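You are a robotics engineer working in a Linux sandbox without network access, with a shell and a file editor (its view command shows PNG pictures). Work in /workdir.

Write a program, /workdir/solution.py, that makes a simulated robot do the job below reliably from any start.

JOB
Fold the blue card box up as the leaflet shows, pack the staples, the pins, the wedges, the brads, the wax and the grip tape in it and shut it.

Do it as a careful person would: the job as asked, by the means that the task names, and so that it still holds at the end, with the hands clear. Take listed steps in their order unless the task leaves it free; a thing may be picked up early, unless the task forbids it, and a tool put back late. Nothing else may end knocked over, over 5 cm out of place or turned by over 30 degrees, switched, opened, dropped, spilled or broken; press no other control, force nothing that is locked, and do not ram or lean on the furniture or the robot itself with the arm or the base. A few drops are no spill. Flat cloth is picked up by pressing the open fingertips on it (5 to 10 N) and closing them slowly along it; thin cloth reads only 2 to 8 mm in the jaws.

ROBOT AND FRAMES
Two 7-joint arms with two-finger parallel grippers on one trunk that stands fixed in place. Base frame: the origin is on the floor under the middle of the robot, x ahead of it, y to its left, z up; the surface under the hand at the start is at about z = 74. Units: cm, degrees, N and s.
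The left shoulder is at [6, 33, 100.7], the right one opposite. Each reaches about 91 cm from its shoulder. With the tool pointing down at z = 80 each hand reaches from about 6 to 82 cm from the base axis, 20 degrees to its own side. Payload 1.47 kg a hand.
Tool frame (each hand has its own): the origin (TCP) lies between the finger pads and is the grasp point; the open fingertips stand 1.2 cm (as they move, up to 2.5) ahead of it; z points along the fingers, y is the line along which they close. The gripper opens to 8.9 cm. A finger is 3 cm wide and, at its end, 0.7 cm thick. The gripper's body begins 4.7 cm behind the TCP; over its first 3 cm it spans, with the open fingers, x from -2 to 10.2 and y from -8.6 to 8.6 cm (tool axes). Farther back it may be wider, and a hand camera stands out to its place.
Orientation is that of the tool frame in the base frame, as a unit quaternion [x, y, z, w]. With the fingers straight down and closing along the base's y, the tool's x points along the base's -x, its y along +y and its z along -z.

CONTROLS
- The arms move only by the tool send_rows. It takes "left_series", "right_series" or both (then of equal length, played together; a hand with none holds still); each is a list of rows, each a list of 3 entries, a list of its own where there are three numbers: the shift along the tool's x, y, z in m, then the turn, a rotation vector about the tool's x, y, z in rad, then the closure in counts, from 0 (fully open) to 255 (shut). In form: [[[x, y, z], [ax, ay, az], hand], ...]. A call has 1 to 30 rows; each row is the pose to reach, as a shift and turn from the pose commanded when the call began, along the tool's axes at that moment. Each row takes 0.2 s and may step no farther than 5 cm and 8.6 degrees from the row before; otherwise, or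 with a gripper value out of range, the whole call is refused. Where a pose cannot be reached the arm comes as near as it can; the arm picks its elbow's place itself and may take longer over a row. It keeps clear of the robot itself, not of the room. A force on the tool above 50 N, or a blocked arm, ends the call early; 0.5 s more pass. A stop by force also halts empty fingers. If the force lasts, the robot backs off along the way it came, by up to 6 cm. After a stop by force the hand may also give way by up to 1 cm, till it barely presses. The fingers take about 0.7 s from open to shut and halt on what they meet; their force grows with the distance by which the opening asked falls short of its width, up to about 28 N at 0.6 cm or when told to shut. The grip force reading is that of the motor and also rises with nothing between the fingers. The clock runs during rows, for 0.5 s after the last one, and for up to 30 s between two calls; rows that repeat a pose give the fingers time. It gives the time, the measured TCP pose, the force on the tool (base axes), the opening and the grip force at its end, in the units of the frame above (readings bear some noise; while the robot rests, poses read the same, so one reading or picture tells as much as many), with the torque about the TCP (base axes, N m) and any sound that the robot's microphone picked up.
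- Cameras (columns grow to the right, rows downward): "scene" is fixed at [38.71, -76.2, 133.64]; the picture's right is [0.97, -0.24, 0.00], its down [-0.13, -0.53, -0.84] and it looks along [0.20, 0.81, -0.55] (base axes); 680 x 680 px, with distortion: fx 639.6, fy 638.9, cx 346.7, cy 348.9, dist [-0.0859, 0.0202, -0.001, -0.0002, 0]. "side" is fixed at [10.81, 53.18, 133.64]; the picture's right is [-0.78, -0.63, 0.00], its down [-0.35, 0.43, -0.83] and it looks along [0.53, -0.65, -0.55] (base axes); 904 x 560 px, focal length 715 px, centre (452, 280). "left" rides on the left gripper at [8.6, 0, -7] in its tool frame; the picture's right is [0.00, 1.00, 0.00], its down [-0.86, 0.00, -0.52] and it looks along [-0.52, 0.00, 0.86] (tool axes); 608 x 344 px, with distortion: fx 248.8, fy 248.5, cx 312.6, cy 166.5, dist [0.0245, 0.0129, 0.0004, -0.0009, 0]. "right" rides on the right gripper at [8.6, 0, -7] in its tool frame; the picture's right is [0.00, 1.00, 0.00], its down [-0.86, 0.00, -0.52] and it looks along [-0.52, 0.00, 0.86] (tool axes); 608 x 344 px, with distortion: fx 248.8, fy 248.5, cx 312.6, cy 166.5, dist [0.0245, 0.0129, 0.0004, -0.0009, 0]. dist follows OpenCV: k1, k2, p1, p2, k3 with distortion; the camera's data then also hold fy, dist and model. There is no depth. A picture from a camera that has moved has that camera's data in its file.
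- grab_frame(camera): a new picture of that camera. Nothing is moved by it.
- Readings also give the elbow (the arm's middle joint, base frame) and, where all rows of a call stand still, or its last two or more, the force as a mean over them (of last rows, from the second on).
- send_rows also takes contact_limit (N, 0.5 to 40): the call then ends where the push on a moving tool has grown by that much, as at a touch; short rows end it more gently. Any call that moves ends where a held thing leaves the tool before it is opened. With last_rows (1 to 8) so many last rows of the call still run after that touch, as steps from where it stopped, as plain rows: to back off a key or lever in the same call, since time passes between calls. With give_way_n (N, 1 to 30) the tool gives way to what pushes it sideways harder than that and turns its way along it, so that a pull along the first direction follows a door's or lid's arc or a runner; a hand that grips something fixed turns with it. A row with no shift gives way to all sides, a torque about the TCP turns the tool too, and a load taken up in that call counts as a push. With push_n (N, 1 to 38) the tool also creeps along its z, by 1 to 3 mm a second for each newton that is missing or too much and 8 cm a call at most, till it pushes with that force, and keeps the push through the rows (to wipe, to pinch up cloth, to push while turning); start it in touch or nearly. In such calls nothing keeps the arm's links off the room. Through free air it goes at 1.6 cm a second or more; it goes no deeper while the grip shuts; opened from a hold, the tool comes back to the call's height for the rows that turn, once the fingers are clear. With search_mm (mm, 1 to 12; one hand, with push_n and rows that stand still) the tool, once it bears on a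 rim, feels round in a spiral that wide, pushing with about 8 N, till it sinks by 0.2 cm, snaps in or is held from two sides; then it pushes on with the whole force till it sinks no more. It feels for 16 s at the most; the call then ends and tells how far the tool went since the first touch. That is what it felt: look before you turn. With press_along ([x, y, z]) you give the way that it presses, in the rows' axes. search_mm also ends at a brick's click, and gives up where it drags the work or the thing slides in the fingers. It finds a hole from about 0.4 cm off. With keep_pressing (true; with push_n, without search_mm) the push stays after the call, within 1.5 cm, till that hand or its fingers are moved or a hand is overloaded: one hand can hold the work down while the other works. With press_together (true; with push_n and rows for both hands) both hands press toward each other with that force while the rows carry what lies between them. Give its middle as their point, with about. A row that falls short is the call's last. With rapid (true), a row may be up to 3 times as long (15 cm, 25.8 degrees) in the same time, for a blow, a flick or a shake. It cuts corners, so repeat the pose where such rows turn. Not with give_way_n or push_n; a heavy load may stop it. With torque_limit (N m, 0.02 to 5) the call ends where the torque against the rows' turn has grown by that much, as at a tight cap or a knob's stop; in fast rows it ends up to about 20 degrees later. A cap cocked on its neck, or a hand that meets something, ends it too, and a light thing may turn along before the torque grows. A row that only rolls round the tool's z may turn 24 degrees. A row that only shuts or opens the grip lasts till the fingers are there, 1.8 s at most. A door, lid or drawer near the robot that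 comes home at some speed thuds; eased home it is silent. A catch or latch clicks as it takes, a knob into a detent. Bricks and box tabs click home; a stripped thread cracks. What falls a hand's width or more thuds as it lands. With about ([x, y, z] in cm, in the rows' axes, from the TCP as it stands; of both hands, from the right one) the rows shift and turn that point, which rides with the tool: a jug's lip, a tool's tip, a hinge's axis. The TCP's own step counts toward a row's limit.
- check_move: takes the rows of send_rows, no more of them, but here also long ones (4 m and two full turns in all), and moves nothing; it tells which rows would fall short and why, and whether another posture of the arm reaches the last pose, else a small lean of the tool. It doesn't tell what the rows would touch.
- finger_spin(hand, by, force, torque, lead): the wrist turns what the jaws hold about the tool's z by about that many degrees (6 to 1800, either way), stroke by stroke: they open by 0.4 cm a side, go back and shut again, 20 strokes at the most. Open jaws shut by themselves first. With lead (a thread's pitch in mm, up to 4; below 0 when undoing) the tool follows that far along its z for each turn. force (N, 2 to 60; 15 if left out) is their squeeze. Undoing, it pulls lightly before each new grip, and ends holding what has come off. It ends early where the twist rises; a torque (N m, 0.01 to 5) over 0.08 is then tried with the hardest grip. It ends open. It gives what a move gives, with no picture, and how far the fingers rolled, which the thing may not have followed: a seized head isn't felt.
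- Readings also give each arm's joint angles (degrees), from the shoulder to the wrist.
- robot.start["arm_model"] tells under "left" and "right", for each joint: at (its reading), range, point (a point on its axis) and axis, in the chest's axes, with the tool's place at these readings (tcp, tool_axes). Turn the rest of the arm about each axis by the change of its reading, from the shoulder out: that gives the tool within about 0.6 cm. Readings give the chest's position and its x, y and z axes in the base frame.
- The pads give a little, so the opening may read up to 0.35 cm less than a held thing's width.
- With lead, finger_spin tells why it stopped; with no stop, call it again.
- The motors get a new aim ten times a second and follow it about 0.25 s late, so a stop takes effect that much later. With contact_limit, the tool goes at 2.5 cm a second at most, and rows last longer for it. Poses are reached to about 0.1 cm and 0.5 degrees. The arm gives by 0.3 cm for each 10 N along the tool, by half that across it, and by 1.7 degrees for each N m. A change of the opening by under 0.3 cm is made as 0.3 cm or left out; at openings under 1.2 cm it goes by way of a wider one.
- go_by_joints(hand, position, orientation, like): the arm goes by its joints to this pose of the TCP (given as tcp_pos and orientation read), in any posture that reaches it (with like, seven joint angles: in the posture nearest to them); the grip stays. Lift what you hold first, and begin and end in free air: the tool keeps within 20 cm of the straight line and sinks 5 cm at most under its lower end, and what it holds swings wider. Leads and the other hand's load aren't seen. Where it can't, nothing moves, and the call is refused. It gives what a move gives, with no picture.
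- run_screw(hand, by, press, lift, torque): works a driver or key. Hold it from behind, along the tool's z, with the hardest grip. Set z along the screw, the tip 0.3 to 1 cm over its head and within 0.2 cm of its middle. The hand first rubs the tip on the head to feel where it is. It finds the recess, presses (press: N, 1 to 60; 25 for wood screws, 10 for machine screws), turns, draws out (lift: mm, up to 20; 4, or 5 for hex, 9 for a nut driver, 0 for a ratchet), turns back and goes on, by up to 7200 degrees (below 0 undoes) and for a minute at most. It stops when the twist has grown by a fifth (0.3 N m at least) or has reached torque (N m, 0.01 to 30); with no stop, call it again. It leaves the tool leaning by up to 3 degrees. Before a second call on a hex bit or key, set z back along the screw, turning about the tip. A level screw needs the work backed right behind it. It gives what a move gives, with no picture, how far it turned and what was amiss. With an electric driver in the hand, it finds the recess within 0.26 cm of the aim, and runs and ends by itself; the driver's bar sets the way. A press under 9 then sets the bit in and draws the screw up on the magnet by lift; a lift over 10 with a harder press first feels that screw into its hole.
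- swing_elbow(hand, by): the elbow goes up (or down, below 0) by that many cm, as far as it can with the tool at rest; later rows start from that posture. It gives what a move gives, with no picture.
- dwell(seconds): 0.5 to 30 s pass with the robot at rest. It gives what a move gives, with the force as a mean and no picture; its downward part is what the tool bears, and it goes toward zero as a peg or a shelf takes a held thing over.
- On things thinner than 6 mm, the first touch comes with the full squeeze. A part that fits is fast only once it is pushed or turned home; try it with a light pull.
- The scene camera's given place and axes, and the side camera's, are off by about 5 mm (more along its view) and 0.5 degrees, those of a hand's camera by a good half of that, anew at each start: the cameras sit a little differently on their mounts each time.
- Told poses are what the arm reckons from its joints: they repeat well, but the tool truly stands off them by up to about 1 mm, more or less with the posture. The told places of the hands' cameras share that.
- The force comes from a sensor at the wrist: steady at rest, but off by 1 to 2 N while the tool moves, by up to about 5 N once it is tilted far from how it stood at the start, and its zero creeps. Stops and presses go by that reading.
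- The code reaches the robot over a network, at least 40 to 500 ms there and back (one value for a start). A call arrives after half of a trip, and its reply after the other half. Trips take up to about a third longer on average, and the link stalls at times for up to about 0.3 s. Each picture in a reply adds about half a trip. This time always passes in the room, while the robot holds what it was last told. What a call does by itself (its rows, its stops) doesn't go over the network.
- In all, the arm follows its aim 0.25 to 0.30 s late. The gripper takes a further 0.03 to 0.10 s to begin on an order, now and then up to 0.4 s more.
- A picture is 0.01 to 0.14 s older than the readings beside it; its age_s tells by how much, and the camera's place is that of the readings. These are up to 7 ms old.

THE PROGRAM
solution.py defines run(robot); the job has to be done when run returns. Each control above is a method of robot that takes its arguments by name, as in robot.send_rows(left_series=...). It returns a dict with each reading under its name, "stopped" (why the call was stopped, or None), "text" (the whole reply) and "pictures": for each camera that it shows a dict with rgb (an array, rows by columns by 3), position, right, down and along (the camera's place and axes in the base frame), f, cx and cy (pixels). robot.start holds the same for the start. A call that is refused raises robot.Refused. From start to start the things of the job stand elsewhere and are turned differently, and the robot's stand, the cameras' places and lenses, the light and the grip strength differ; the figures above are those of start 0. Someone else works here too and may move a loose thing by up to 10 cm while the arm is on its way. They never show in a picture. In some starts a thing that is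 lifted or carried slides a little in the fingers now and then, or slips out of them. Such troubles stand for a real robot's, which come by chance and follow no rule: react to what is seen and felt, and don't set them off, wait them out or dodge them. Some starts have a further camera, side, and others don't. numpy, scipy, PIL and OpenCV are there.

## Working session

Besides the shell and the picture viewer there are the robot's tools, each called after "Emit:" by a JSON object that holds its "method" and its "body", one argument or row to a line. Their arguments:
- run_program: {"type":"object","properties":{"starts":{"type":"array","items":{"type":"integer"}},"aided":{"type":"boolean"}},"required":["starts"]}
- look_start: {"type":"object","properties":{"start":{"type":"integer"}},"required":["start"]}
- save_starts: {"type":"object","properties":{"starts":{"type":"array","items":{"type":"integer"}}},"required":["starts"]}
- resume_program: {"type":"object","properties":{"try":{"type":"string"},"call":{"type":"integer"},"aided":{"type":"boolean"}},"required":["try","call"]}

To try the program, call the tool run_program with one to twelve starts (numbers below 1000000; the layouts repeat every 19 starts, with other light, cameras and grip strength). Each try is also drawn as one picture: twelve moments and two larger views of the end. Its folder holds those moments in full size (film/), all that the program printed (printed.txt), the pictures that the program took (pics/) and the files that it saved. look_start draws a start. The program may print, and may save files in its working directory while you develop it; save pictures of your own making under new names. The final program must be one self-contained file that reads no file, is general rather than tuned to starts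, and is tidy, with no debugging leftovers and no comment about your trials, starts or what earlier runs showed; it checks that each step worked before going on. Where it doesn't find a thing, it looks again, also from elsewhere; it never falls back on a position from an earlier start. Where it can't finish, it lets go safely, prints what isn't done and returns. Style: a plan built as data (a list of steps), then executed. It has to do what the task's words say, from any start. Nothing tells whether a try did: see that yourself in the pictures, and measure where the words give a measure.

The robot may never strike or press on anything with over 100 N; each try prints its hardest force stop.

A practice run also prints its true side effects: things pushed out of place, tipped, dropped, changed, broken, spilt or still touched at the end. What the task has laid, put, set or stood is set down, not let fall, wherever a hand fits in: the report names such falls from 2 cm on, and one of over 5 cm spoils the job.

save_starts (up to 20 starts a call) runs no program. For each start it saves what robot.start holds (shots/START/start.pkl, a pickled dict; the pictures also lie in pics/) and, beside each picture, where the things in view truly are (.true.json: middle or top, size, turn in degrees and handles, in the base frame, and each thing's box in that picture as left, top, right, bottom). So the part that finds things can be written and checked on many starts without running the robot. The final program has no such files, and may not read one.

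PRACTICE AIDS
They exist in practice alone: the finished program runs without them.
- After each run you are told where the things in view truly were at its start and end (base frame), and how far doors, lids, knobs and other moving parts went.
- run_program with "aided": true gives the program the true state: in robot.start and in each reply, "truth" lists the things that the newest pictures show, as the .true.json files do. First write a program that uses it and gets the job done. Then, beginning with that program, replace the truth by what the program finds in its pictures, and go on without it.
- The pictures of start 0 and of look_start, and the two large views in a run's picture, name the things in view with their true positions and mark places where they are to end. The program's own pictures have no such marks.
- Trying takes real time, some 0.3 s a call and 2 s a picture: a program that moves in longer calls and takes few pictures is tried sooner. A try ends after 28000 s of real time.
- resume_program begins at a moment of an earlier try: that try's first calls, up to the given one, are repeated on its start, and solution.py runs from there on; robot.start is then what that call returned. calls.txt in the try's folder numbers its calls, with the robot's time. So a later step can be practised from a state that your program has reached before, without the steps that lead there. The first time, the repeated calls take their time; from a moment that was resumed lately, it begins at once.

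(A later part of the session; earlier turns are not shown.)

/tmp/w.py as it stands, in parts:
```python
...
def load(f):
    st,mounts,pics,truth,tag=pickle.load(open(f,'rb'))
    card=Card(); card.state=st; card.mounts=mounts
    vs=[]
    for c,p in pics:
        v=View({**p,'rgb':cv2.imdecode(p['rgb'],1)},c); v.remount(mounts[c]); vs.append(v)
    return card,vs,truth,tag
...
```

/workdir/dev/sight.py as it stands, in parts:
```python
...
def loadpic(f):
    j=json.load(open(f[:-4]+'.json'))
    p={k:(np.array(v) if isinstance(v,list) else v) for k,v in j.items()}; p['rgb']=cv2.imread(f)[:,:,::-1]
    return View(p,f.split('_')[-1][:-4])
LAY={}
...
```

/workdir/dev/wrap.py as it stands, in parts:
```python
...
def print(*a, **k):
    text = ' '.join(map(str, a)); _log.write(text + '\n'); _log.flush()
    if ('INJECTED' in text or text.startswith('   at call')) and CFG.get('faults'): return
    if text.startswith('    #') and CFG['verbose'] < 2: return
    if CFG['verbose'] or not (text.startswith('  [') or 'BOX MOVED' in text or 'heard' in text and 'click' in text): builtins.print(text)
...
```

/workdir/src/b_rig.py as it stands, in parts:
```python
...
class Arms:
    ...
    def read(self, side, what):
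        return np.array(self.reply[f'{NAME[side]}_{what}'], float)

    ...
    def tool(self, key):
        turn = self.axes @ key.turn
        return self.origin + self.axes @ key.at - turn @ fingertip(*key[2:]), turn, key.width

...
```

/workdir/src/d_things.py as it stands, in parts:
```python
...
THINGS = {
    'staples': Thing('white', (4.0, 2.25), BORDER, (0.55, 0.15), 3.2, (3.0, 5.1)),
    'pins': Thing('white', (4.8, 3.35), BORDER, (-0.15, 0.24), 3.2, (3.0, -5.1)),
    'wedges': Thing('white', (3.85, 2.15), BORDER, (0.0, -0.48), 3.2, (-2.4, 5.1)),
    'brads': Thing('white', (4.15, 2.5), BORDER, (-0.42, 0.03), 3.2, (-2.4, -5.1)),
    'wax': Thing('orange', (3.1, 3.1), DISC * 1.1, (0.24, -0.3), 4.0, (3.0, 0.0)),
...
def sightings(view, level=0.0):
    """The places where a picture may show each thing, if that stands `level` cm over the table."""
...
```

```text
truly, at the start (base frame, cm): blue card box middle [48.7, 5.0, 74.1], turned -89.0 degrees; staples middle [45.4, 25.3, 74.9], turned -122.0 degrees; blue card box inside top [48.8, 5.0, 74.3], turned -89.0 degrees; pins middle [68.5, -21.7, 74.9], turned 140.0 degrees; wedges middle [74.2, 19.6, 74.9], turned 95.0 degrees; brads middle [50.9, -25.0, 74.9], turned 127.0 degrees; wax middle [43.9, -14.9, 74.9], turned 178.0 degrees; grip tape middle [60.3, 26.3, 74.9], turned -119.0 degrees; blue card box left front ear middle [39.0, 15.9, 74.1], turned to -0.0 degrees (shut 90.0, open 0.0); blue card box left side middle [48.5, 16.1, 74.1], turned to 0.0 degrees (shut 90.0, open 0.0); blue card box front wall middle [39.3, 4.8, 74.1], turned to -0.0 degrees (shut 90.0, open 0.0); blue card box wall top middle [36.6, 4.8, 74.1], turned to -0.0 degrees (shut 90.0, open 0.0); blue card box left back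 ear middle [57.7, 16.2, 74.1], turned to 0.0 degrees (shut 90.0, open 0.0); blue card box inner wall middle [33.9, 4.7, 74.1], turned to 0.0 degrees (shut 90.0, open 0.0); blue card box right front ear middle [39.4, -6.2, 74.1], turned to -0.0 degrees (shut 90.0, open 0.0); leather grip middle [47.5, -33.0, 74.9], turned -90.0 degrees
truly, at the end (base frame, cm): blue card box middle [49.2, 5.1, 74.1], turned -88.0 degrees; staples middle [52.1, 10.7, 75.2], turned -178.0 degrees; blue card box inside top [49.4, 5.1, 74.3], turned -88.0 degrees; pins middle [52.6, -0.1, 75.2], turned 3.0 degrees; wedges middle [46.8, 10.5, 75.2], turned 2.0 degrees; brads middle [47.2, -0.5, 75.2], turned -177.0 degrees; wax middle [52.2, 5.3, 75.2], turned 149.0 degrees; grip tape middle [47.0, 5.0, 75.2], turned -59.0 degrees; blue card box right lid wing middle [49.9, -3.1, 77.1], turned to 89.0 degrees (shut 90.0, open 0.0); blue card box left lid wing middle [49.2, 13.3, 77.1], turned to 89.1 degrees (shut 90.0, open 0.0); blue card box right side middle [49.6, -3.6, 76.6], turned to 89.3 degrees (shut 90.0, open 0.0); blue card box left side middle [48.9, 13.8, 76.6], turned to 89.2 degrees (shut 90.0, open 0.0); blue card box right back ear middle [56.0, -0.6, 76.6], turned to 89.5 degrees (shut 90.0, open 0.0); blue card box left back ear middle [55.6, 11.3, 76.6], turned to 89.5 degrees (shut 90.0, open 0.0); blue card box lid middle [49.8, 5.1, 78.9], turned to 92.4 degrees (shut 90.0, open 0.0); blue card box right front ear middle [42.8, -0.9, 76.6], turned to 89.6 degrees (shut 90.0, open 0.0)
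truly, parts that move: blue card box left front ear turns from 90 (shut) to 0 (open) degrees: -0 at the start, -9.3 to 155 on the way, 90.1 at the end; blue card box left side turns from 90 (shut) to 0 (open) degrees: 0 at the start, 0 to 139 on the way, 89.2 at the end; blue card box front wall turns from 90 (shut) to 0 (open) degrees: -0 at the start, -0.2 to 92.3 on the way, 89.5 at the end; blue card box wall top turns from 90 (shut) to 0 (open) degrees: -0 at the start, -0 to 85.4 on the way, 85.3 at the end; blue card box left back ear turns from 90 (shut) to 0 (open) degrees: 0 at the start, -9.3 to 157.8 on the way, 89.5 at the end; blue card box inner wall turns from 90 (shut) to 0 (open) degrees: 0 at the start, 0 to 126.4 on the way, 95.2 at the end; blue card box right front ear turns from 90 (shut) to 0 (open) degrees: -0 at the start, -4.7 to 153.9 on the way, 89.6 at the end; blue card box right side turns from 90 (shut) to 0 (open) degrees: 0 at the start, 0 to 136.8 on the way, 89.3 at the end
The box is folded, packed and shut.

start 78: the program ran to its end; ended at 1158 s after 549 calls; force stops 0; side effects: none; picture: runs/073_start78/film.png
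truly, at the start (base frame, cm): blue card box middle [50.2, -0.8, 74.1], turned -93.0 degrees; staples middle [44.8, 24.6, 74.9], turned 92.0 degrees; blue card box inside top [50.4, -0.8, 74.3], turned -93.0 degrees; pins middle [38.3, -17.4, 74.9], turned -57.0 degrees; wedges middle [44.6, 17.6, 74.9], turned 45.0 degrees; brads middle [40.4, -29.4, 74.9], turned 175.0 degrees; wax middle [73.2, -19.2, 74.9], turned -85.0 degrees; grip tape middle [62.3, 20.5, 74.9], turned -63.0 degrees; leather grip middle [47.5, -33.0, 74.9], turned -90.0 degrees; blue card box right side middle [49.6, -11.9, 74.1], turned to 0.0 degrees (shut 90.0, open 0.0); blue card box right front ear middle [40.1, -11.3, 74.1], turned to -0.0 degrees (shut 90.0, open 0.0); stop collar middle [55.5, -33.0, 74.6], turned -90.0 degrees; brass ferrule middle [48.5, -39.5, 74.4], turned -90.0 degrees; blue card box right back ear middle [58.8, -12.4, 74.1], turned to 0.0 degrees (shut 90.0, open 0.0); cap nut middle [64.0, -32.5, 75.0], turned -90.0 degrees; blue card box front wall middle [40.9, -0.3, 74.1], turned to -0.0 degrees (shut 90.0, open 0.0)
truly, at the end (base frame, cm): blue card box middle [50.8, -1.5, 74.1], turned -92.0 degrees; staples middle [54.2, 3.4, 75.2], turned 178.0 degrees; blue card box inside top [51.0, -1.5, 74.3], turned -92.0 degrees; pins middle [54.4, -7.1, 75.2], turned -1.0 degrees; wedges middle [49.0, 3.7, 75.2], turned -2.0 degrees; brads middle [48.9, -7.0, 75.2], turned 179.0 degrees; wax middle [54.3, -1.9, 75.2], turned 124.0 degrees; grip tape middle [48.7, -1.6, 75.2], turned 13.0 degrees; blue card box left lid wing middle [51.5, 6.6, 77.0], turned to 91.6 degrees (shut 90.0, open 0.0); blue card box right lid wing middle [51.0, -9.8, 77.0],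 turned to 89.1 degrees (shut 90.0, open 0.0); blue card box left side middle [51.1, 7.1, 76.6], turned to 89.5 degrees (shut 90.0, open 0.0); blue card box right side middle [50.6, -10.2, 76.6], turned to 89.3 degrees (shut 90.0, open 0.0); blue card box left back ear middle [57.6, 4.2, 76.6], turned to 89.4 degrees (shut 90.0, open 0.0); blue card box right back ear middle [57.3, -7.7, 76.6], turned to 89.4 degrees (shut 90.0, open 0.0); blue card box lid middle [51.6, -1.5, 78.8], turned to 93.5 degrees (shut 90.0, open 0.0); blue card box left front ear middle [44.4, 4.4, 76.6], turned to 89.6 degrees (shut 90.0, open 0.0)
truly, parts that move: blue card box right side turns from 90 (shut) to 0 (open) degrees: 0 at the start, 0 to 139.1 on the way, 89.3 at the end; blue card box right front ear turns from 90 (shut) to 0 (open) degrees: -0 at the start, -9.4 to 153.5 on the way, 89.6 at the end; blue card box right back ear turns from 90 (shut) to 0 (open) degrees: 0 at the start, -9.4 to 160.3 on the way, 89.4 at the end; blue card box front wall turns from 90 (shut) to 0 (open) degrees: -0 at the start, -0.2 to 91.7 on the way, 89.5 at the end; blue card box left front ear turns from 90 (shut) to 0 (open) degrees: -0 at the start, -12.1 to 152.6 on the way, 89.6 at the end; blue card box left side turns from 90 (shut) to 0 (open) degrees: 0 at the start, 0 to 140.3 on the way, 89.5 at the end; blue card box wall top turns from 90 (shut) to 0 (open) degrees: -0 at the start, -0 to 88.9 on the way, 86.7 at the end; blue card box left back ear turns from 90 (shut) to 0 (open) degrees: 0 at the start, -12.1 to 157 on the way, 89.4 at the end
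The box is folded, packed and shut.

start 79: the program ran to its end; ended at 1314 s after 565 calls; force stops 0; side effects: none; picture: runs/073_start79/film.png
truly, at the start (base frame, cm): blue card box middle [45.9, -11.1, 74.1], turned -123.0 degrees; staples middle [31.6, 6.2, 74.9], turned -73.0 degrees; blue card box inside top [46.1, -11.2, 74.3], turned -123.0 degrees; pins middle [35.4, -32.6, 74.9], turned 94.0 degrees; wedges middle [54.2, 9.2, 74.9], turned 93.0 degrees; brads middle [62.6, -38.6, 74.9], turned -114.0 degrees; wax middle [32.0, -40.6, 74.9], turned -112.0 degrees; grip tape middle [47.3, 12.3, 74.9], turned -91.0 degrees; stop collar middle [50.5, -48.0, 74.6], turned -90.0 degrees; leather grip middle [42.5, -48.0, 74.9], turned -90.0 degrees; cap nut middle [59.0, -47.5, 75.0], turned -90.0 degrees; brass ferrule middle [43.5, -54.5, 74.4], turned -90.0 degrees; blue card box right lid wing middle [56.0, -29.4, 74.1], turned to 0.0 degrees (shut 90.0, open 0.0); rubber buffer middle [58.5, -54.5, 74.5], turned -90.0 degrees; blue card box right back ear middle [47.8, -25.4, 74.1], turned to 0.0 degrees (shut 90.0, open 0.0); blue card box left front ear middle [43.9, 3.4, 74.1], turned to -0.0 degrees (shut 90.0, open 0.0)
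truly, at the end (base frame, cm): blue card box middle [47.4, -11.0, 74.1], turned -124.0 degrees; staples middle [53.1, -8.3, 75.2], turned -35.0 degrees; blue card box inside top [47.5, -11.1, 74.3], turned -124.0 degrees; wedges middle [48.8, -5.4, 75.2], turned 145.0 degrees; brads middle [42.6, -14.3, 75.2], turned 146.0 degrees; grip tape middle [45.5, -9.7, 75.2], turned -91.0 degrees; blue card box left lid wing middle [52.2, -4.3, 77.1], turned to 89.6 degrees (shut 90.0, open 0.0); blue card box right lid wing middle [43.1, -18.0, 77.1], turned to 91.4 degrees (shut 90.0, open 0.0); blue card box left side middle [52.2, -3.8, 76.6], turned to 89.2 degrees (shut 90.0, open 0.0); blue card box right side middle [42.5, -18.2, 76.6], turned to 89.2 degrees (shut 90.0, open 0.0); blue card box left back ear middle [56.2, -9.7, 76.6], turned to 89.5 degrees (shut 90.0, open 0.0); blue card box right back ear middle [49.5, -19.6, 76.6], turned to 89.5 degrees (shut 90.0, open 0.0); blue card box lid middle [47.9, -11.3, 78.9], turned to 92.3 degrees (shut 90.0, open 0.0); blue card box left front ear middle [45.1, -2.5, 76.6], turned to 89.6 degrees (shut 90.0, open 0.0); blue card box right front ear middle [38.7, -12.1, 76.6], turned to 89.6 degrees (shut 90.0, open 0.0); blue card box back wall middle [53.2, -14.9, 76.6], turned to 88.3 degrees (shut 90.0, open 0.0)
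truly, parts that move: blue card box right lid wing turns from 90 (shut) to 0 (open) degrees: 0 at the start, 0 to 161.8 on the way, 91.4 at the end; blue card box right back ear turns from 90 (shut) to 0 (open) degrees: 0 at the start, -11.5 to 159.4 on the way, 89.5 at the end; blue card box left front ear turns from 90 (shut) to 0 (open) degrees: -0 at the start, -8.9 to 152 on the way, 89.6 at the end; blue card box right side turns from 90 (shut) to 0 (open) degrees: 0 at the start, 0 to 140 on the way, 89.2 at the end; blue card box right front ear turns from 90 (shut) to 0 (open) degrees: -0 at the start, -11.5 to 155.1 on the way, 89.6 at the end; blue card box back wall turns from 90 (shut) to 0 (open) degrees: -0 at the start, -0.4 to 90.5 on the way, 88.3 at the end; blue card box front wall turns from 90 (shut) to 0 (open) degrees: -0 at the start, -0.2 to 91.4 on the way, 89.5 at the end; blue card box lid turns from 90 (shut) to 0 (open) degrees: -0 at the start, -0.3 to 92.3 on the way, 92.3 at the end
The box is folded, packed and shut.

start 80: the program ran to its end; ended at 1123 s after 553 calls; force stops 0; side effects: none; picture: runs/073_start80/film.png
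truly, at the start (base frame, cm): blue card box middle [41.7, 2.9, 74.1], turned -74.0 degrees; staples middle [35.1, 25.6, 74.9], turned 101.0 degrees; blue card box inside top [41.9, 2.9, 74.3], turned -74.0 degrees; pins middle [52.0, -25.7, 74.9], turned 119.0 degrees; wedges middle [46.5, 24.6, 74.9], turned -19.0 degrees; brads middle [38.2, -18.6, 74.9], turned -156.0 degrees; wax middle [47.5, -18.3, 74.9], turned -165.0 degrees; grip tape middle [57.3, 25.2, 74.9], turned -128.0 degrees; blue card box right side middle [44.7, -7.8, 74.1], turned to 0.0 degrees (shut 90.0, open 0.0); blue card box right front ear middle [35.6, -10.3, 74.1], turned to -0.0 degrees (shut 90.0, open 0.0); blue card box right back ear middle [53.6, -5.2, 74.1], turned to 0.0 degrees (shut 90.0, open 0.0); blue card box left back ear middle [47.6, 16.0, 74.1], turned to 0.0 degrees (shut 90.0, open 0.0); blue card box left side middle [38.7, 13.5, 74.1], turned to 0.0 degrees (shut 90.0, open 0.0); stop collar middle [45.5, -33.0, 74.6], turned -90.0 degrees; blue card box front wall middle [32.7, 0.3, 74.1], turned to -0.0 degrees (shut 90.0, open 0.0); leather grip middle [37.5, -33.0, 74.9], turned -90.0 degrees
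truly, at the end (base frame, cm): blue card box middle [42.9, 3.3, 74.1], turned -74.0 degrees; staples middle [44.7, 9.5, 75.2], turned -164.0 degrees; blue card box inside top [43.1, 3.4, 74.3], turned -74.0 degrees; pins middle [47.5, -0.8, 75.2], turned -164.0 degrees; wedges middle [39.8, 7.9, 75.2], turned 15.0 degrees; brads middle [42.4, -2.2, 75.2], turned -164.0 degrees; wax middle [46.3, 4.4, 75.2], turned -165.0 degrees; grip tape middle [40.9, 2.8, 75.2], turned -98.0 degrees; blue card box right lid wing middle [45.6, -4.5, 77.0], turned to 88.3 degrees (shut 90.0, open 0.0); blue card box left lid wing middle [41.0, 11.3, 77.0], turned to 90.1 degrees (shut 90.0, open 0.0); blue card box right side middle [45.3, -5.0, 76.6], turned to 89.3 degrees (shut 90.0, open 0.0); blue card box left side middle [40.5, 11.6, 76.6], turned to 89.3 degrees (shut 90.0, open 0.0); blue card box right back ear middle [50.9, -0.6, 76.6], turned to 89.5 degrees (shut 90.0, open 0.0); blue card box left back ear middle [47.6, 10.9, 76.6], turned to 89.5 degrees (shut 90.0, open 0.0); blue card box lid middle [43.5, 3.5, 78.9], turned to 92.4 degrees (shut 90.0, open 0.0); blue card box right front ear middle [38.2, -4.1, 76.6], turned to 89.6 degrees (shut 90.0, open 0.0)
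truly, parts that move: blue card box right side turns from 90 (shut) to 0 (open) degrees: 0 at the start, 0 to 138.5 on the way, 89.3 at the end; blue card box right front ear turns from 90 (shut) to 0 (open) degrees: -0 at the start, -8.3 to 153.6 on the way, 89.6 at the end; blue card box right back ear turns from 90 (shut) to 0 (open) degrees: 0 at the start, -8.3 to 156.8 on the way, 89.5 at the end; blue card box left back ear turns from 90 (shut) to 0 (open) degrees: 0 at the start, -12.1 to 158.6 on the way, 89.5 at the end; blue card box left side turns from 90 (shut) to 0 (open) degrees: 0 at the start, 0 to 140.3 on the way, 89.3 at the end; blue card box front wall turns from 90 (shut) to 0 (open) degrees: -0 at the start, -0 to 92 on the way, 89.5 at the end; blue card box left lid wing turns from 90 (shut) to 0 (open) degrees: 0 at the start, 0 to 160.7 on the way, 90.1 at the end; blue card box back wall turns from 90 (shut) to 0 (open) degrees: -0 at the start, -0.3 to 90.5 on the way, 89.6 at the end
The box is folded, packed and shut.

start 81: the program ran to its end; ended at 1232 s after 543 calls; force stops 0; side effects: none; picture: runs/073_start81/film.png
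truly, at the start (base frame, cm): blue card box middle [47.3, -11.2, 74.1], turned -78.0 degrees; staples middle [62.1, 14.7, 74.9], turned 72.0 degrees; blue card box inside top [47.5, -11.1, 74.3], turned -78.0 degrees; pins middle [44.1, -28.5, 74.9], turned 21.0 degrees; wedges middle [39.4, 14.3, 74.9], turned 79.0 degrees; brads middle [62.8, -35.1, 74.9], turned -73.0 degrees; wax middle [65.6, -25.6, 74.9], turned -53.0 degrees; grip tape middle [31.9, 6.7, 74.9], turned -55.0 degrees; blue card box left side middle [45.1, -0.3, 74.1], turned to 0.0 degrees (shut 90.0, open 0.0); blue card box left back ear middle [54.2, 1.5, 74.1], turned to 0.0 degrees (shut 90.0, open 0.0); blue card box right front ear middle [40.3, -23.9, 74.1], turned to -0.0 degrees (shut 90.0, open 0.0); blue card box left front ear middle [35.8, -2.3, 74.1], turned to -0.0 degrees (shut 90.0, open 0.0); blue card box right side middle [49.6, -22.0, 74.1], turned to 0.0 degrees (shut 90.0, open 0.0); blue card box front wall middle [38.2, -13.1, 74.1], turned to -0.0 degrees (shut 90.0, open 0.0); blue card box wall top middle [35.5, -13.6, 74.1], turned to -0.0 degrees (shut 90.0, open 0.0); blue card box inner wall middle [32.9, -14.2, 74.1], turned to 0.0 degrees (shut 90.0, open 0.0)
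truly, at the end (base frame, cm): blue card box middle [48.4, -11.3, 74.1], turned -79.0 degrees; blue card box inside top [48.6, -11.3, 74.3], turned -79.0 degrees; pins middle [52.6, -15.9, 75.2], turned 11.0 degrees; brads middle [47.4, -17.0, 75.2], turned 12.0 degrees; wax middle [51.8, -10.6, 75.2], turned 53.0 degrees; blue card box right lid wing middle [50.4, -19.2, 77.1], turned to 91.5 degrees (shut 90.0, open 0.0); blue card box left lid wing middle [47.2, -3.2, 77.1], turned to 89.7 degrees (shut 90.0, open 0.0); blue card box right side middle [50.1, -19.8, 76.6], turned to 89.2 degrees (shut 90.0, open 0.0); blue card box left side middle [46.7, -2.8, 76.6], turned to 89.2 degrees (shut 90.0, open 0.0); blue card box right back ear middle [56.1, -15.9, 76.6], turned to 89.4 degrees (shut 90.0, open 0.0); blue card box left back ear middle [53.7, -4.2, 76.6], turned to 89.4 degrees (shut 90.0, open 0.0); blue card box lid middle [49.1, -11.2, 78.9], turned to 92.6 degrees (shut 90.0, open 0.0); blue card box right front ear middle [43.1, -18.3, 76.6], turned to 89.6 degrees (shut 90.0, open 0.0); blue card box left front ear middle [40.8, -7.0, 76.6], turned to 89.6 degrees (shut 90.0, open 0.0); blue card box wall top middle [41.9, -12.6, 79.0], turned to 85.4 degrees (shut 90.0, open 0.0); blue card box back wall middle [55.3, -9.9, 76.6], turned to 87.4 degrees (shut 90.0, open 0.0)
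truly, parts that move: blue card box left side turns from 90 (shut) to 0 (open) degrees: 0 at the start, 0 to 138.3 on the way, 89.2 at the end; blue card box left back ear turns from 90 (shut) to 0 (open) degrees: 0 at the start, -7.9 to 159.4 on the way, 89.4 at the end; blue card box right front ear turns from 90 (shut) to 0 (open) degrees: -0 at the start, -8.6 to 152.3 on the way, 89.6 at the end; blue card box left front ear turns from 90 (shut) to 0 (open) degrees: -0 at the start, -7.9 to 155.1 on the way, 89.6 at the end; blue card box right side turns from 90 (shut) to 0 (open) degrees: 0 at the start, 0 to 138.7 on the way, 89.2 at the end; blue card box front wall turns from 90 (shut) to 0 (open) degrees: -0 at the start, -0.2 to 92.1 on the way, 89.5 at the end; blue card box wall top turns from 90 (shut) to 0 (open) degrees: -0 at the start, -0 to 85.5 on the way, 85.4 at the end; blue card box inner wall turns from 90 (shut) to 0 (open) degrees: 0 at the start, 0 to 126.5 on the way, 95 at the end
The box is folded, packed and shut.

start 82: the program ran to its end; ended at 1257 s after 555 calls; force stops 0; side effects: none; picture: runs/073_start82/film.png
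truly, at the start (base frame, cm): blue card box middle [42.4, -0.8, 74.1], turned -70.0 degrees; staples middle [42.2, 22.5, 74.9], turned 44.0 degrees; blue card box inside top [42.6, -0.8, 74.3], turned -70.0 degrees; pins middle [44.0, -20.5, 74.9], turned -71.0 degrees; wedges middle [32.8, 20.6, 74.9], turned -101.0 degrees; brads middle [63.9, -19.0, 74.9], turned 161.0 degrees; wax middle [37.8, -27.2, 74.9], turned -179.0 degrees; grip tape middle [49.1, 26.2, 74.9], turned -9.0 degrees; blue card box left back ear middle [47.3, 12.7, 74.1], turned to 0.0 degrees (shut 90.0, open 0.0); blue card box left side middle [38.6, 9.5, 74.1], turned to 0.0 degrees (shut 90.0, open 0.0); blue card box left lid wing middle [56.2, 14.9, 74.1], turned to 0.0 degrees (shut 90.0, open 0.0); blue card box back wall middle [51.2, 2.4, 74.1], turned to -0.0 degrees (shut 90.0, open 0.0); blue card box left front ear middle [29.7, 6.2, 74.1], turned to -0.0 degrees (shut 90.0, open 0.0); blue card box right front ear middle [37.4, -14.5, 74.1], turned to -0.0 degrees (shut 90.0, open 0.0); leather grip middle [37.5, -33.0, 74.9], turned -90.0 degrees; stop collar middle [45.5, -33.0, 74.6], turned -90.0 degrees
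truly, at the end (base frame, cm): blue card box middle [43.9, -0.6, 74.1], turned -70.0 degrees; staples middle [45.2, 5.7, 75.2], turned 19.0 degrees; blue card box inside top [44.0, -0.5, 74.3], turned -70.0 degrees; pins middle [49.0, -4.4, 75.2], turned 20.0 degrees; wedges middle [40.1, 3.8, 75.2], turned 19.0 degrees; brads middle [44.0, -6.2, 75.2], turned 20.0 degrees; wax middle [47.3, 0.7, 75.2], turned -165.0 degrees; grip tape middle [41.9, -1.3, 75.2], turned 20.0 degrees; blue card box right lid wing middle [47.1, -8.1, 77.1], turned to 89.1 degrees (shut 90.0, open 0.0); blue card box left lid wing middle [41.4, 7.2, 77.1], turned to 91.0 degrees (shut 90.0, open 0.0); blue card box right side middle [46.9, -8.7, 76.6], turned to 89.3 degrees (shut 90.0, open 0.0); blue card box left side middle [40.8, 7.6, 76.6], turned to 89.3 degrees (shut 90.0, open 0.0); blue card box right back ear middle [52.1, -3.9, 76.6], turned to 89.4 degrees (shut 90.0, open 0.0); blue card box left back ear middle [48.0, 7.3, 76.6], turned to 89.4 degrees (shut 90.0, open 0.0); blue card box lid middle [44.5, -0.3, 78.9], turned to 93.2 degrees (shut 90.0, open 0.0); blue card box right front ear middle [39.7, -8.3, 76.6], turned to 89.6 degrees (shut 90.0, open 0.0)
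truly, parts that move: blue card box left back ear turns from 90 (shut) to 0 (open) degrees: 0 at the start, -9.4 to 158.9 on the way, 89.4 at the end; blue card box left side turns from 90 (shut) to 0 (open) degrees: 0 at the start, 0 to 139.1 on the way, 89.3 at the end; blue card box left lid wing turns from 90 (shut) to 0 (open) degrees: 0 at the start, 0 to 160.7 on the way, 91 at the end; blue card box back wall turns from 90 (shut) to 0 (open) degrees: -0 at the start, -0.1 to 90.5 on the way, 89.8 at the end; blue card box left front ear turns from 90 (shut) to 0 (open) degrees: -0 at the start, -9.4 to 153.3 on the way, 90 at the end; blue card box right front ear turns from 90 (shut) to 0 (open) degrees: -0 at the start, -8.9 to 153.5 on the way, 89.6 at the end; blue card box right side turns from 90 (shut) to 0 (open) degrees: 0 at the start, 0 to 138.8 on the way, 89.3 at the end; blue card box right back ear turns from 90 (shut) to 0 (open) degrees: 0 at the start, -8.9 to 158.2 on the way, 89.4 at the end
The box is folded, packed and shut.
```

```bash
cd /workdir; cp solution.py /tmp/safe_073.py; d=runs/073_start75; ls $d | head; grep -n . $d/calls.txt | sed -n '435,490p' | cut -c1-150; cat dev/pic.py; ls $d/pics | sed -n '125,175p' | tr '\n' ' '
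```

```text
calls.txt
film
film.png
pics
printed.txt
solution.py
435:435 897.1 s send_rows
436:436 897.3 s grab_frame
437:437 900.8 s send_rows
438:438 901.0 s grab_frame
439:439 902.4 s send_rows
440:440 904.7 s send_rows
441:441 906.4 s send_rows
442:442 908.6 s send_rows
443:443 911.7 s send_rows
444:444 911.9 s grab_frame
445:445 912.3 s grab_frame
446:446 912.6 s grab_frame
447:447 915.7 s send_rows
448:448 917.4 s send_rows
449:449 919.3 s send_rows
450:450 920.5 s send_rows
451:451 922.4 s send_rows
452:452 922.6 s grab_frame
453:453 923.9 s send_rows
454:454 925.9 s send_rows
455:455 930.5 s send_rows
456:456 930.7 s grab_frame
457:457 931.0 s grab_frame
458:458 931.4 s grab_frame
459:459 933.2 s send_rows
460:460 935.9 s go_by_joints
461:461 937.4 s send_rows
462:462 939.1 s send_rows
463:463 939.3 s grab_frame
464:464 942.2 s send_rows
465:465 942.4 s grab_frame
466:466 944.3 s send_rows
467:467 945.3 s send_rows
468:468 946.4 s go_by_joints
469:469 947.8 s send_rows
470:470 949.5 s send_rows
471:471 949.7 s grab_frame
472:472 951.2 s send_rows
473:473 954.9 s send_rows
474:474 958.9 s send_rows
475:475 959.1 s grab_frame
476:476 959.4 s grab_frame
477:477 963.4 s send_rows
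478:478 965.1 s go_by_joints
479:479 966.9 s send_rows
480:480 968.6 s send_rows
481:481 968.8 s grab_frame
482:482 971.8 s send_rows
483:483 972.0 s grab_frame
484:484 973.7 s send_rows
485:485 974.7 s send_rows
486:486 975.7 s go_by_joints
487:487 977.0 s send_rows
488:488 978.8 s send_rows
489:489 979.0 s grab_frame
490:490 980.5 s send_rows
import sys,glob,cv2,numpy as np
d=glob.glob(f'/workdir/runs/{sys.argv[1]}')[0]
ims=[]
for a in sys.argv[2:]:
    f=glob.glob(f'{d}/pics/{a}*.png')[0]; im=cv2.imread(f)
    if im.shape[0]!=344: im=cv2.resize(im[200:585],(608,344),interpolation=cv2.INTER_AREA)
    cv2.putText(im,f.split('/')[-1],(5,20),0,.6,(0,0,255),2); ims.append(im)
if len(ims)%2: ims.append(0*ims[0])
cv2.imwrite('/tmp/m.png',np.vstack([np.hstack(ims[i:i+2]) for i in range(0,len(ims),2)]))
271_right.json 271_right.png 272_scene.json 272_scene.png 276_left.json 276_left.png 277_right.json 277_right.png 278_scene.json 278_scene.png 291_left.json 291_left.png 292_right.json 292_right.png 293_scene.json 293_scene.png 296_left.json 296_left.png 297_right.json 297_right.png 298_scene.json 298_scene.png 313_right.json 313_right.png 314_scene.json 314_scene.png 331_left.json 331_left.png 332_scene.json 332_scene.png 348_right.json 348_right.png 349_scene.json 349_scene.png 366_left.json 366_left.png 367_right.json 367_right.png 368_scene.json 368_scene.png 370_left.json 370_left.png 371_right.json 371_right.png 372_scene.json 372_scene.png 375_left.json 375_left.png 376_right.json 376_right.png 377_scene.json 
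```

```bash
cd /workdir; ls runs/073_start75/pics | grep png | awk '$1>"430"' | head -50 | tr '\n' ' '
```

```text
430_scene.png 436_right.png 439_left.png 440_right.png 441_scene.png 446_left.png 448_left.png 454_left.png 455_right.png 456_scene.png 462_left.png 465_left.png 466_right.png 467_scene.png 472_right.png 474_right.png 480_left.png 481_right.png 482_scene.png 488_right.png 492_left.png 493_right.png 494_scene.png 499_right.png 501_right.png 507_right.png 511_left.png 512_right.png 517_right.png 519_right.png 525_right.png 530_left.png 531_right.png 536_right.png 538_right.png 544_right.png 548_left.png 549_right.png 554_right.png 559_left.png 560_right.png 565_right.png 567_right.png 573_right.png 577_left.png 578_right.png 579_scene.png 584_right.png 586_right.png 592_right.png 
```

```bash
cd /workdir; python3 dev/pic.py 073_start75 472 474 481 482 488 493 499 501; sed -n '400,436p' runs/073_start75/calls.txt | tr '\n' ';'
```

```text
400 836.0 s grab_frame;401 837.4 s send_rows;402 841.7 s send_rows;403 841.9 s grab_frame;404 842.3 s grab_frame;405 842.6 s grab_frame;406 844.4 s send_rows;407 848.7 s go_by_joints;408 851.2 s send_rows;409 853.0 s send_rows;410 853.2 s grab_frame;411 856.7 s send_rows;412 857.0 s grab_frame;413 858.3 s send_rows;414 860.6 s send_rows;415 862.4 s send_rows;416 865.7 s send_rows;417 870.9 s send_rows;418 871.1 s grab_frame;419 871.4 s grab_frame;420 871.8 s grab_frame;421 874.8 s send_rows;422 877.6 s send_rows;423 879.6 s send_rows;424 880.9 s send_rows;425 882.9 s send_rows;426 883.1 s grab_frame;427 884.4 s send_rows;428 888.9 s send_rows;429 889.1 s grab_frame;430 889.5 s grab_frame;431 889.8 s grab_frame;432 891.7 s send_rows;433 893.6 s go_by_joints;434 895.3 s send_rows;435 897.1 s send_rows;436 897.3 s grab_frame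;
```

View /tmp/m.png

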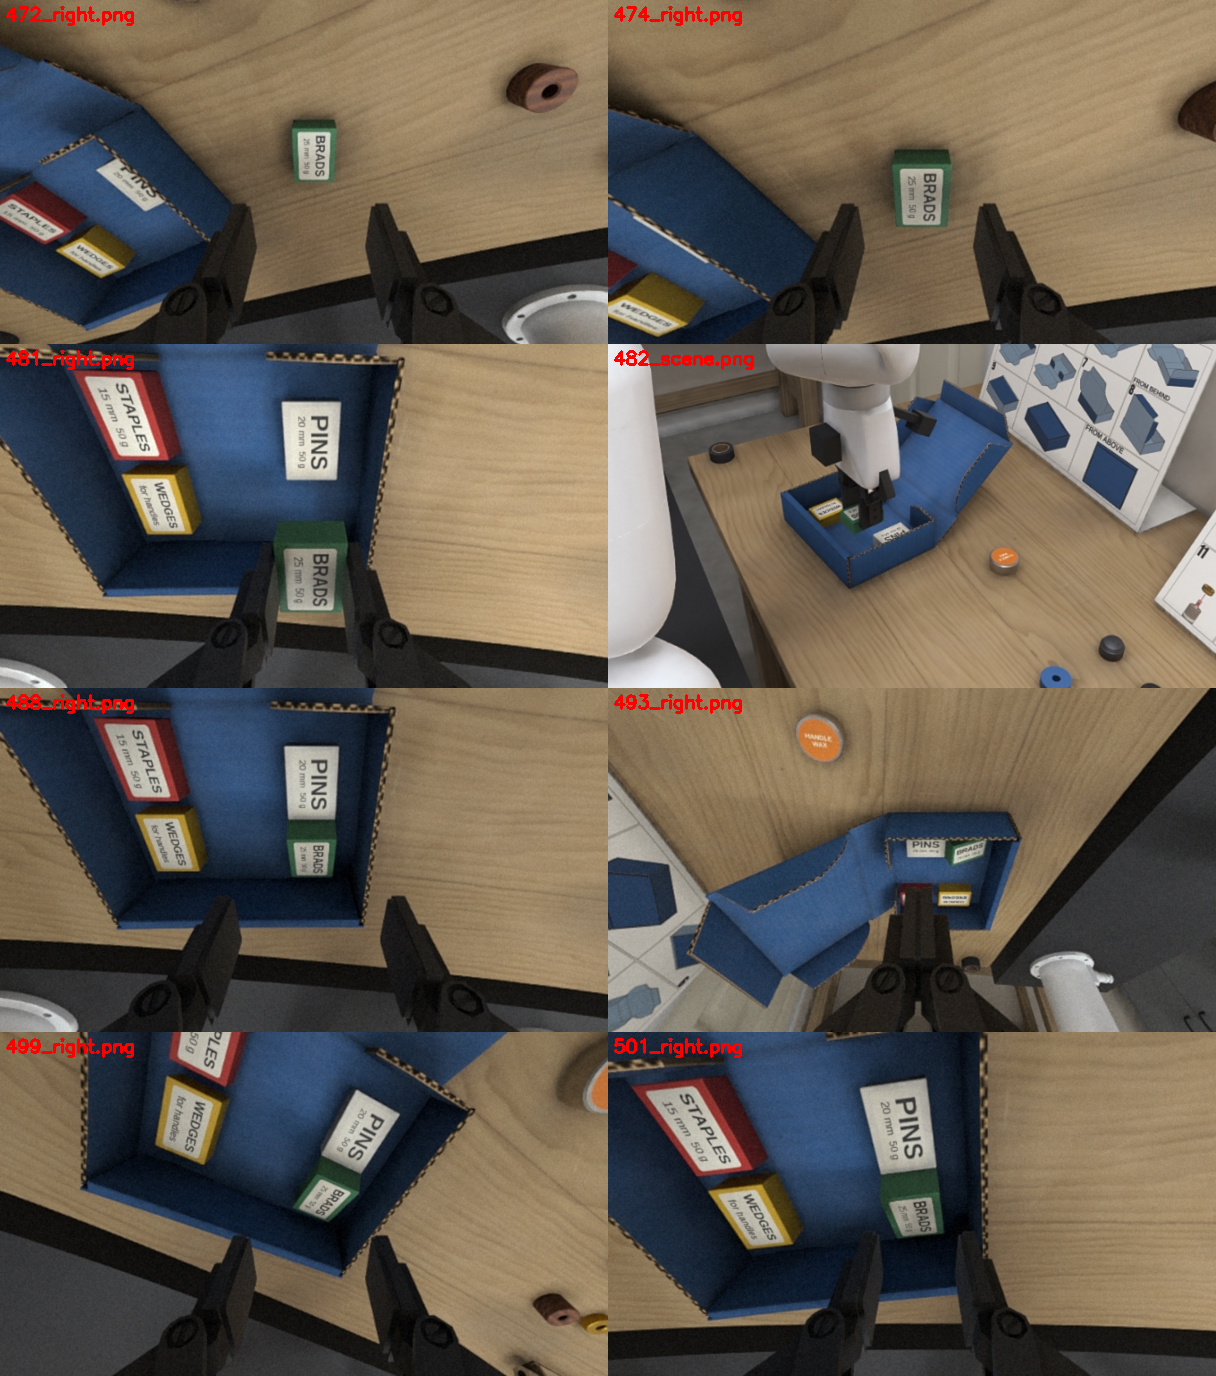

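```bash
cd /workdir; ls runs/073_start75/pics | grep png | awk '$1>"405" && $1<"440"' | tr '\n' ' '; python3 dev/pic.py 073_start75 420 422 429 430 436 455
```

```text
410_left.png 413_left.png 414_right.png 415_scene.png 420_right.png 422_right.png 428_left.png 429_right.png 430_scene.png 436_right.png 439_left.png 
```

View /tmp/m.png

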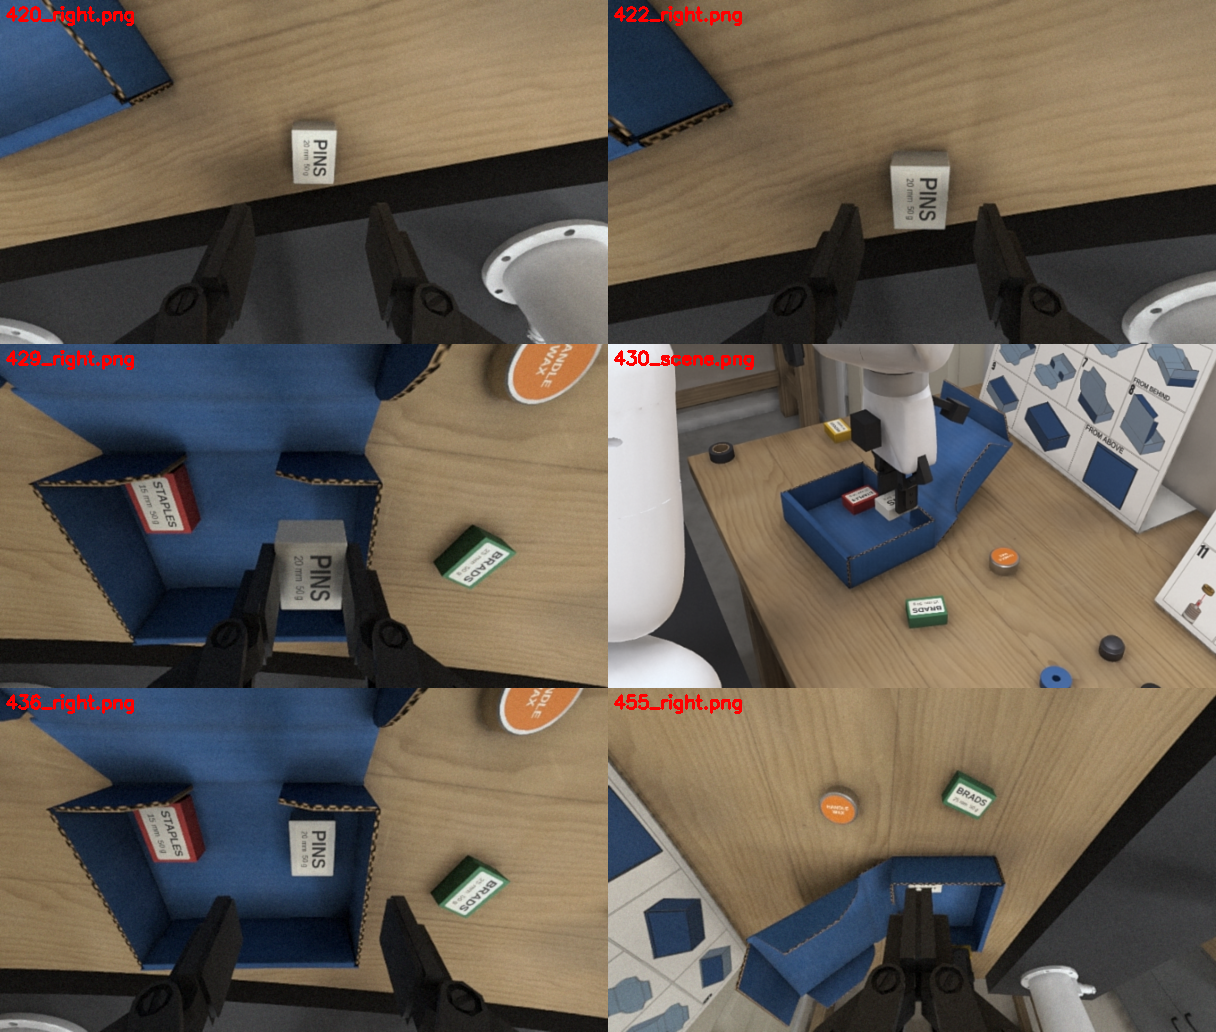

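```bash
cd /workdir; cat > /tmp/carry.py <<'E'
import glob,pickle,sys,re,numpy as np
src=open('/workdir/dev/sight.py').read().split('res=[]')[0]; exec(src)
for pat in sys.argv[2:]:
  for d in sorted(glob.glob(f'/workdir/runs/{pat}*')):
    L=LAY[int(d.split('start')[-1])%19]; out=[]
    for f in sorted(glob.glob(d+'/pics/*.png'))[-130:]:
        if 'scene' in f or 'side' in f: continue
        j=json.load(open(f[:-4]+'.json')); e=np.array(j['position'])
        if not 15.9<e[2]-74<17.1 or abs(j['along'][2]+.86)>.03: continue
        v=loadpic(f); x=v.axes@np.array([0,-.86,-.52]); tool=v.eye-x*8.6
        if np.linalg.norm(tool[:2]-L['blue card box'][:2])>10: continue
        s=sightings(v,6.3); c=[f'{n[:2]}{(p.at-tool)@x:+.1f}/{p.doubt:.2f}' for n in THINGS for p in s[n] if np.linalg.norm((p.at-tool)[:2])<2]
        out.append(','.join(c) or '-')
    print(d[-7:],' | '.join(out))
E
python3 /tmp/carry.py src 073 072 069; grep -h -E '#[0-9]+ pack:' runs/072_start60/log.txt | sed -n 1,12p | cut -c1-170
```

```text
start57 - | - | - | - | - | st+0.3/0.33,st+0.3/0.35 | pi+0.3/0.66,pi+0.3/0.47 | we+0.2/0.47,we+0.2/0.47 | br+0.5/0.44,br+0.5/0.36 | wa+0.2/0.52 | -
start58 - | - | - | - | st+0.4/0.61,st+0.4/0.60 | pi+0.1/0.16 | we-0.0/0.56,we-0.0/0.56 | br-0.1/0.32 | pi+0.3/0.74,pi-0.0/1.08,wa-0.1/0.54 | -
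start73 - | - | - | - | - | - | st+0.4/0.39,st+0.4/0.39 | pi+0.8/0.72 | we+0.2/0.21 | br+0.4/0.37 | pi+0.8/1.03,br+1.0/1.25,wa+0.4/0.80 | -
start74 - | - | - | - | st+0.3/0.69,st+0.3/0.71 | pi+0.1/0.32 | we+0.5/0.78 | br+0.3/0.33 | pi+0.2/1.10,br+0.4/0.98,wa+0.1/0.66 | -
start75 st+0.2/0.38,st+0.2/0.38 | pi+0.1/0.75 | we+0.3/0.34,we+0.3/0.34 | br-0.6/0.14
start76 - | - | - | - | st+0.0/0.39,st+0.1/0.37 | pi+0.1/0.66,pi+0.2/0.45 | we+0.2/0.25,we+0.2/0.25 | br+0.4/0.52,br+0.4/0.35 | wa-0.2/0.58 | -
start77 - | - | - | - | - | st+0.2/0.59,st+0.2/0.58 | pi-0.6/0.16,br-1.6/1.37 | we+0.1/0.46,we+0.1/0.45 | br-0.2/0.25 | pi+0.2/0.90,br+0.5/1.06,wa-0.1/0.49 | -
start78 - | - | - | - | st-0.3/0.70,st-0.3/0.72 | pi-0.4/0.23 | we-0.3/0.82,we-0.3/0.83 | br-0.1/0.22 | pi+0.5/0.14,br+0.5/1.12,wa-0.1/0.49 | -
start79 - | - | - | - | - | - | st-0.2/0.23,st-0.2/0.25 | pi+0.3/1.10 | we-0.3/0.36,we-0.3/0.36 | br+0.1/0.14 | wa+0.0/0.50 | -
start80 - | - | - | - | - | st+0.3/0.48,st+0.3/0.45 | pi-0.9/0.28 | we+0.3/0.50,we+0.3/0.50 | br-1.0/0.30 | wa-1.1/0.65 | -
start81 - | - | - | - | st+0.4/0.62,st+0.4/0.62 | pi-0.1/0.52,pi-0.0/0.33 | we+0.4/0.56,we+0.4/0.56 | br+0.0/0.34,br-0.0/0.14 | wa-0.2/0.45 | -
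start82 - | - | - | - | - | st+0.4/0.25,st+0.4/0.27 | pi-0.3/0.13,br-1.4/1.35 | we+0.4/0.37,we+0.4/0.38 | br-0.0/0.09 | wa-0.1/0.51 | -
start57 - | - | - | - | st-0.0/0.45,st-0.0/0.47 | pi+0.5/0.81,pi+0.5/0.59 | we-0.0/0.51,we-0.0/0.51 | br+0.5/0.37,br+0.5/0.29 | wa+0.1/0.46 | -
start58 
start59 - | - | - | - | st+0.0/0.62,st+0.0/0.62 | pi+0.0/0.19 | we+0.0/0.63,we+0.0/0.64 | br+0.2/0.12 | pi+0.2/1.14,br+0.8/0.99,wa+0.1/0.48 | -
start60 - | - | - | - | - | - | st+0.3/0.20,st+0.3/0.20 | pi-0.2/0.22,pi+0.3/1.07 | we+0.3/0.14,we+0.3/0.14 | br-0.0/0.16,br-0.1/0.12 | wa-0.1/0.45 | -
start61 - | - | - | - | - | st-0.1/0.59,st-0.1/0.58 | pi-0.1/0.39,pi+0.4/0.89 | we-0.2/0.74,we-0.2/0.74 | br-0.1/0.29,br-0.1/0.15 | wa-0.2/0.51 | -
start63 - | - | - | - | - | - | st-0.1/0.29,st-0.1/0.29 | pi-0.2/0.18 | we+0.0/0.18,we+0.0/0.18 | br-0.4/0.20 | wa-0.6/0.57 | -
start64 - | - | - | - | - | st-0.4/0.56 | pi-0.1/0.13 | we-0.5/0.67,wa+1.6/1.20 | br-0.2/0.22 | pi-0.3/1.04,pi-0.2/0.98,wa-0.4/0.52 | -
start65 - | - | - | st-0.8/0.64,st-0.8/0.65 | pi-0.0/1.17 | we-0.8/0.67,we-0.8/0.67 | pi-1.0/0.54 | pi-0.3/0.85,br-0.1/0.92,wa-0.5/0.60 | -
start66 - | - | - | - | - | st+0.4/0.39,st+0.4/0.40 | pi-0.8/0.41,pi-0.7/0.12 | we+0.2/0.55,we+0.2/0.55 | br-0.3/0.10 | wa-0.4/0.57 | -
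start67 - | - | - | - | - | st-0.0/0.38,st-0.0/0.39 | pi+0.0/0.22,pi+0.1/0.12 | we-0.1/0.41,we-0.1/0.42 | br-0.2/0.20 | wa-0.5/0.68 | -
start69 - | - | - | - | st-0.2/0.58,st-0.2/0.57 | pi+0.7/0.82,pi+0.8/0.70 | we-0.3/0.76,we-0.3/0.76 | br+0.7/0.52,br+0.7/0.44 | pi+0.6/1.30,pi+0.6/1.17,wa+0.6/0.49 | -
start70 - | - | - | - | - | st-0.1/0.80,st-0.1/0.81 | pi-0.2/0.12,pi-0.1/0.28 | we-0.3/0.86,we-0.3/0.86 | br-0.1/0.29,br+0.1/0.33 | pi+0.2/1.11,pi+0.3/1.01,wa+0.0/0.59 | -
start36 - | - | - | - | - | st+0.0/0.69,st+0.0/0.69 | pi-0.4/1.01,pi-0.1/0.26 | we+0.1/0.77,we+0.1/0.77 | br+0.1/0.24 | pi+0.1/1.18,pi+0.1/1.09 | -
start43 - | - | - | - | st+0.2/0.39,st+0.2/0.37 | pi+0.3/0.25 | we+0.0/0.48,we+0.0/0.48 | br+0.0/0.13 | wa-0.2/0.62 | -
start49 - | - | st-0.1/0.32,st-0.1/0.32 | pi+0.2/0.35 | we-0.4/0.50,we-0.4/0.50 | br+0.2/0.12 | wa-0.5/1.30 | -
start53 - | - | - | - | - | - | st-0.9/0.37,st-0.7/0.51 | pi-0.7/0.69,pi-0.5/0.24 | we-0.7/0.52,wa+1.9/1.25 | br-0.6/0.17,br-0.6/0.09 | wa-0.6/0.48 | -
start56 - | - | - | - | st-0.3/0.45,st-0.3/0.44 | pi-0.3/0.11,pi+0.2/1.29 | we-0.2/0.44,we-0.2/0.44 | br-0.3/0.29,br-0.3/0.32 | pi+1.0/0.95,wa-0.4/0.70 | -
start72 - | - | - | - | - | st-0.1/0.28 | pi-0.6/0.39 | we-0.2/0.47 | br-0.5/0.10 | wa-0.6/0.55 | -
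    #376 pack:1234 l [-22.4    6.47   4.03] d[ 0.   -0.01  0.03] F[-0. -0.  0.] w5.59 g0 r [  2.97 -20.97  16.98] d[-0.03  0.03 -0.02] F[ 0. -0. -0.] w0.00 g22
    #377 pack:1235 l [-22.39   6.48   0.91] d[ 0.02 -0.    0.01] F[-0. -0.  0.] w5.59 g0 r [  2.97 -20.97  16.97] d[-0.03  0.03 -0.03] F[ 0. -0. -0.] w0.00 g21
    #378 pack:1238 l [-22.42   6.48   0.98] d[-0.02 -0.    0.08] F[-0. -0.  0.] w3.19 g17 r [  2.97 -20.97  16.98] d[-0.03  0.03 -0.02] F[ 1. -0. -0.] w0.00 g22
    #379 pack:1247 l [-16.09   6.51   7.22] d[-0.09  0.02  0.02] F[-0. -0. -0.] w3.19 g17 r [  2.97 -20.97  16.98] d[-0.03  0.03 -0.02] F[ 0. -0. -0.] w0.00 g22
    #380 pack:1249 l [2.94 5.12 7.22] d[-0.06  0.02  0.02] F[-0. -0. -0.] w3.19 g16 r [  2.97 -20.97  16.97] d[-0.03  0.03 -0.03] F[ 1. -0. -0.] w0.00 g21
    #384 pack:1254 l [3.18 5.1  3.62] d[-0.03  0.    0.02] F[-0. -0. -0.] w3.19 g17 r [  2.97 -20.97  16.98] d[-0.03  0.03 -0.02] F[ 1. -0. -0.] w0.00 g21
    #385 pack:1255 l [3.23 5.12 1.12] d[-0.   -0.    0.03] F[ 0. -0.  0.] w3.19 g17 r [  2.97 -20.97  16.98] d[-0.03  0.03 -0.02] F[ 1. -0. -0.] w0.00 g21
    #386 pack:1259 l [3.24 5.1  1.05] d[ 0.01 -0.02 -0.04] F[ 0. -0.  1.] w3.65 g0 r [  2.97 -20.97  16.98] d[-0.03  0.03 -0.02] F[ 1. -0. -0.] w0.00 g22
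    #387 pack:1260 l [3.22 5.14 4.51] d[-0.01  0.03  0.01] F[-0. -0.  0.] w3.65 g0 r [  2.97 -20.97  16.98] d[-0.03  0.03 -0.02] F[ 1. -0. -0.] w0.00 g22
    #388 pack:1261 l [3.24 5.12 8.98] d[ 0.01  0.   -0.02] F[-0. -0.  0.] w6.92 g0 r [  2.97 -20.97  16.98] d[-0.03  0.03 -0.02] F[ 1. -0. -0.] w0.00 g22
    #390 pack:1263 l [ 3.2   5.13 13.98] d[-0.03  0.02 -0.02] F[-0. -0.  0.] w6.92 g0 r [  2.97 -20.97  16.97] d[-0.03  0.03 -0.03] F[ 1. -0. -0.] w0.00 g21
    #410 pack:1234 l [ 2.97 21.01 16.99] d[-0.03  0.01 -0.01] F[-0. -0.  1.] w0.00 g20 r [  8.05 -27.82   4.05] d[-0.03 -0.01  0.05] F[ 0. -0. -0.] w4.41 g0
```

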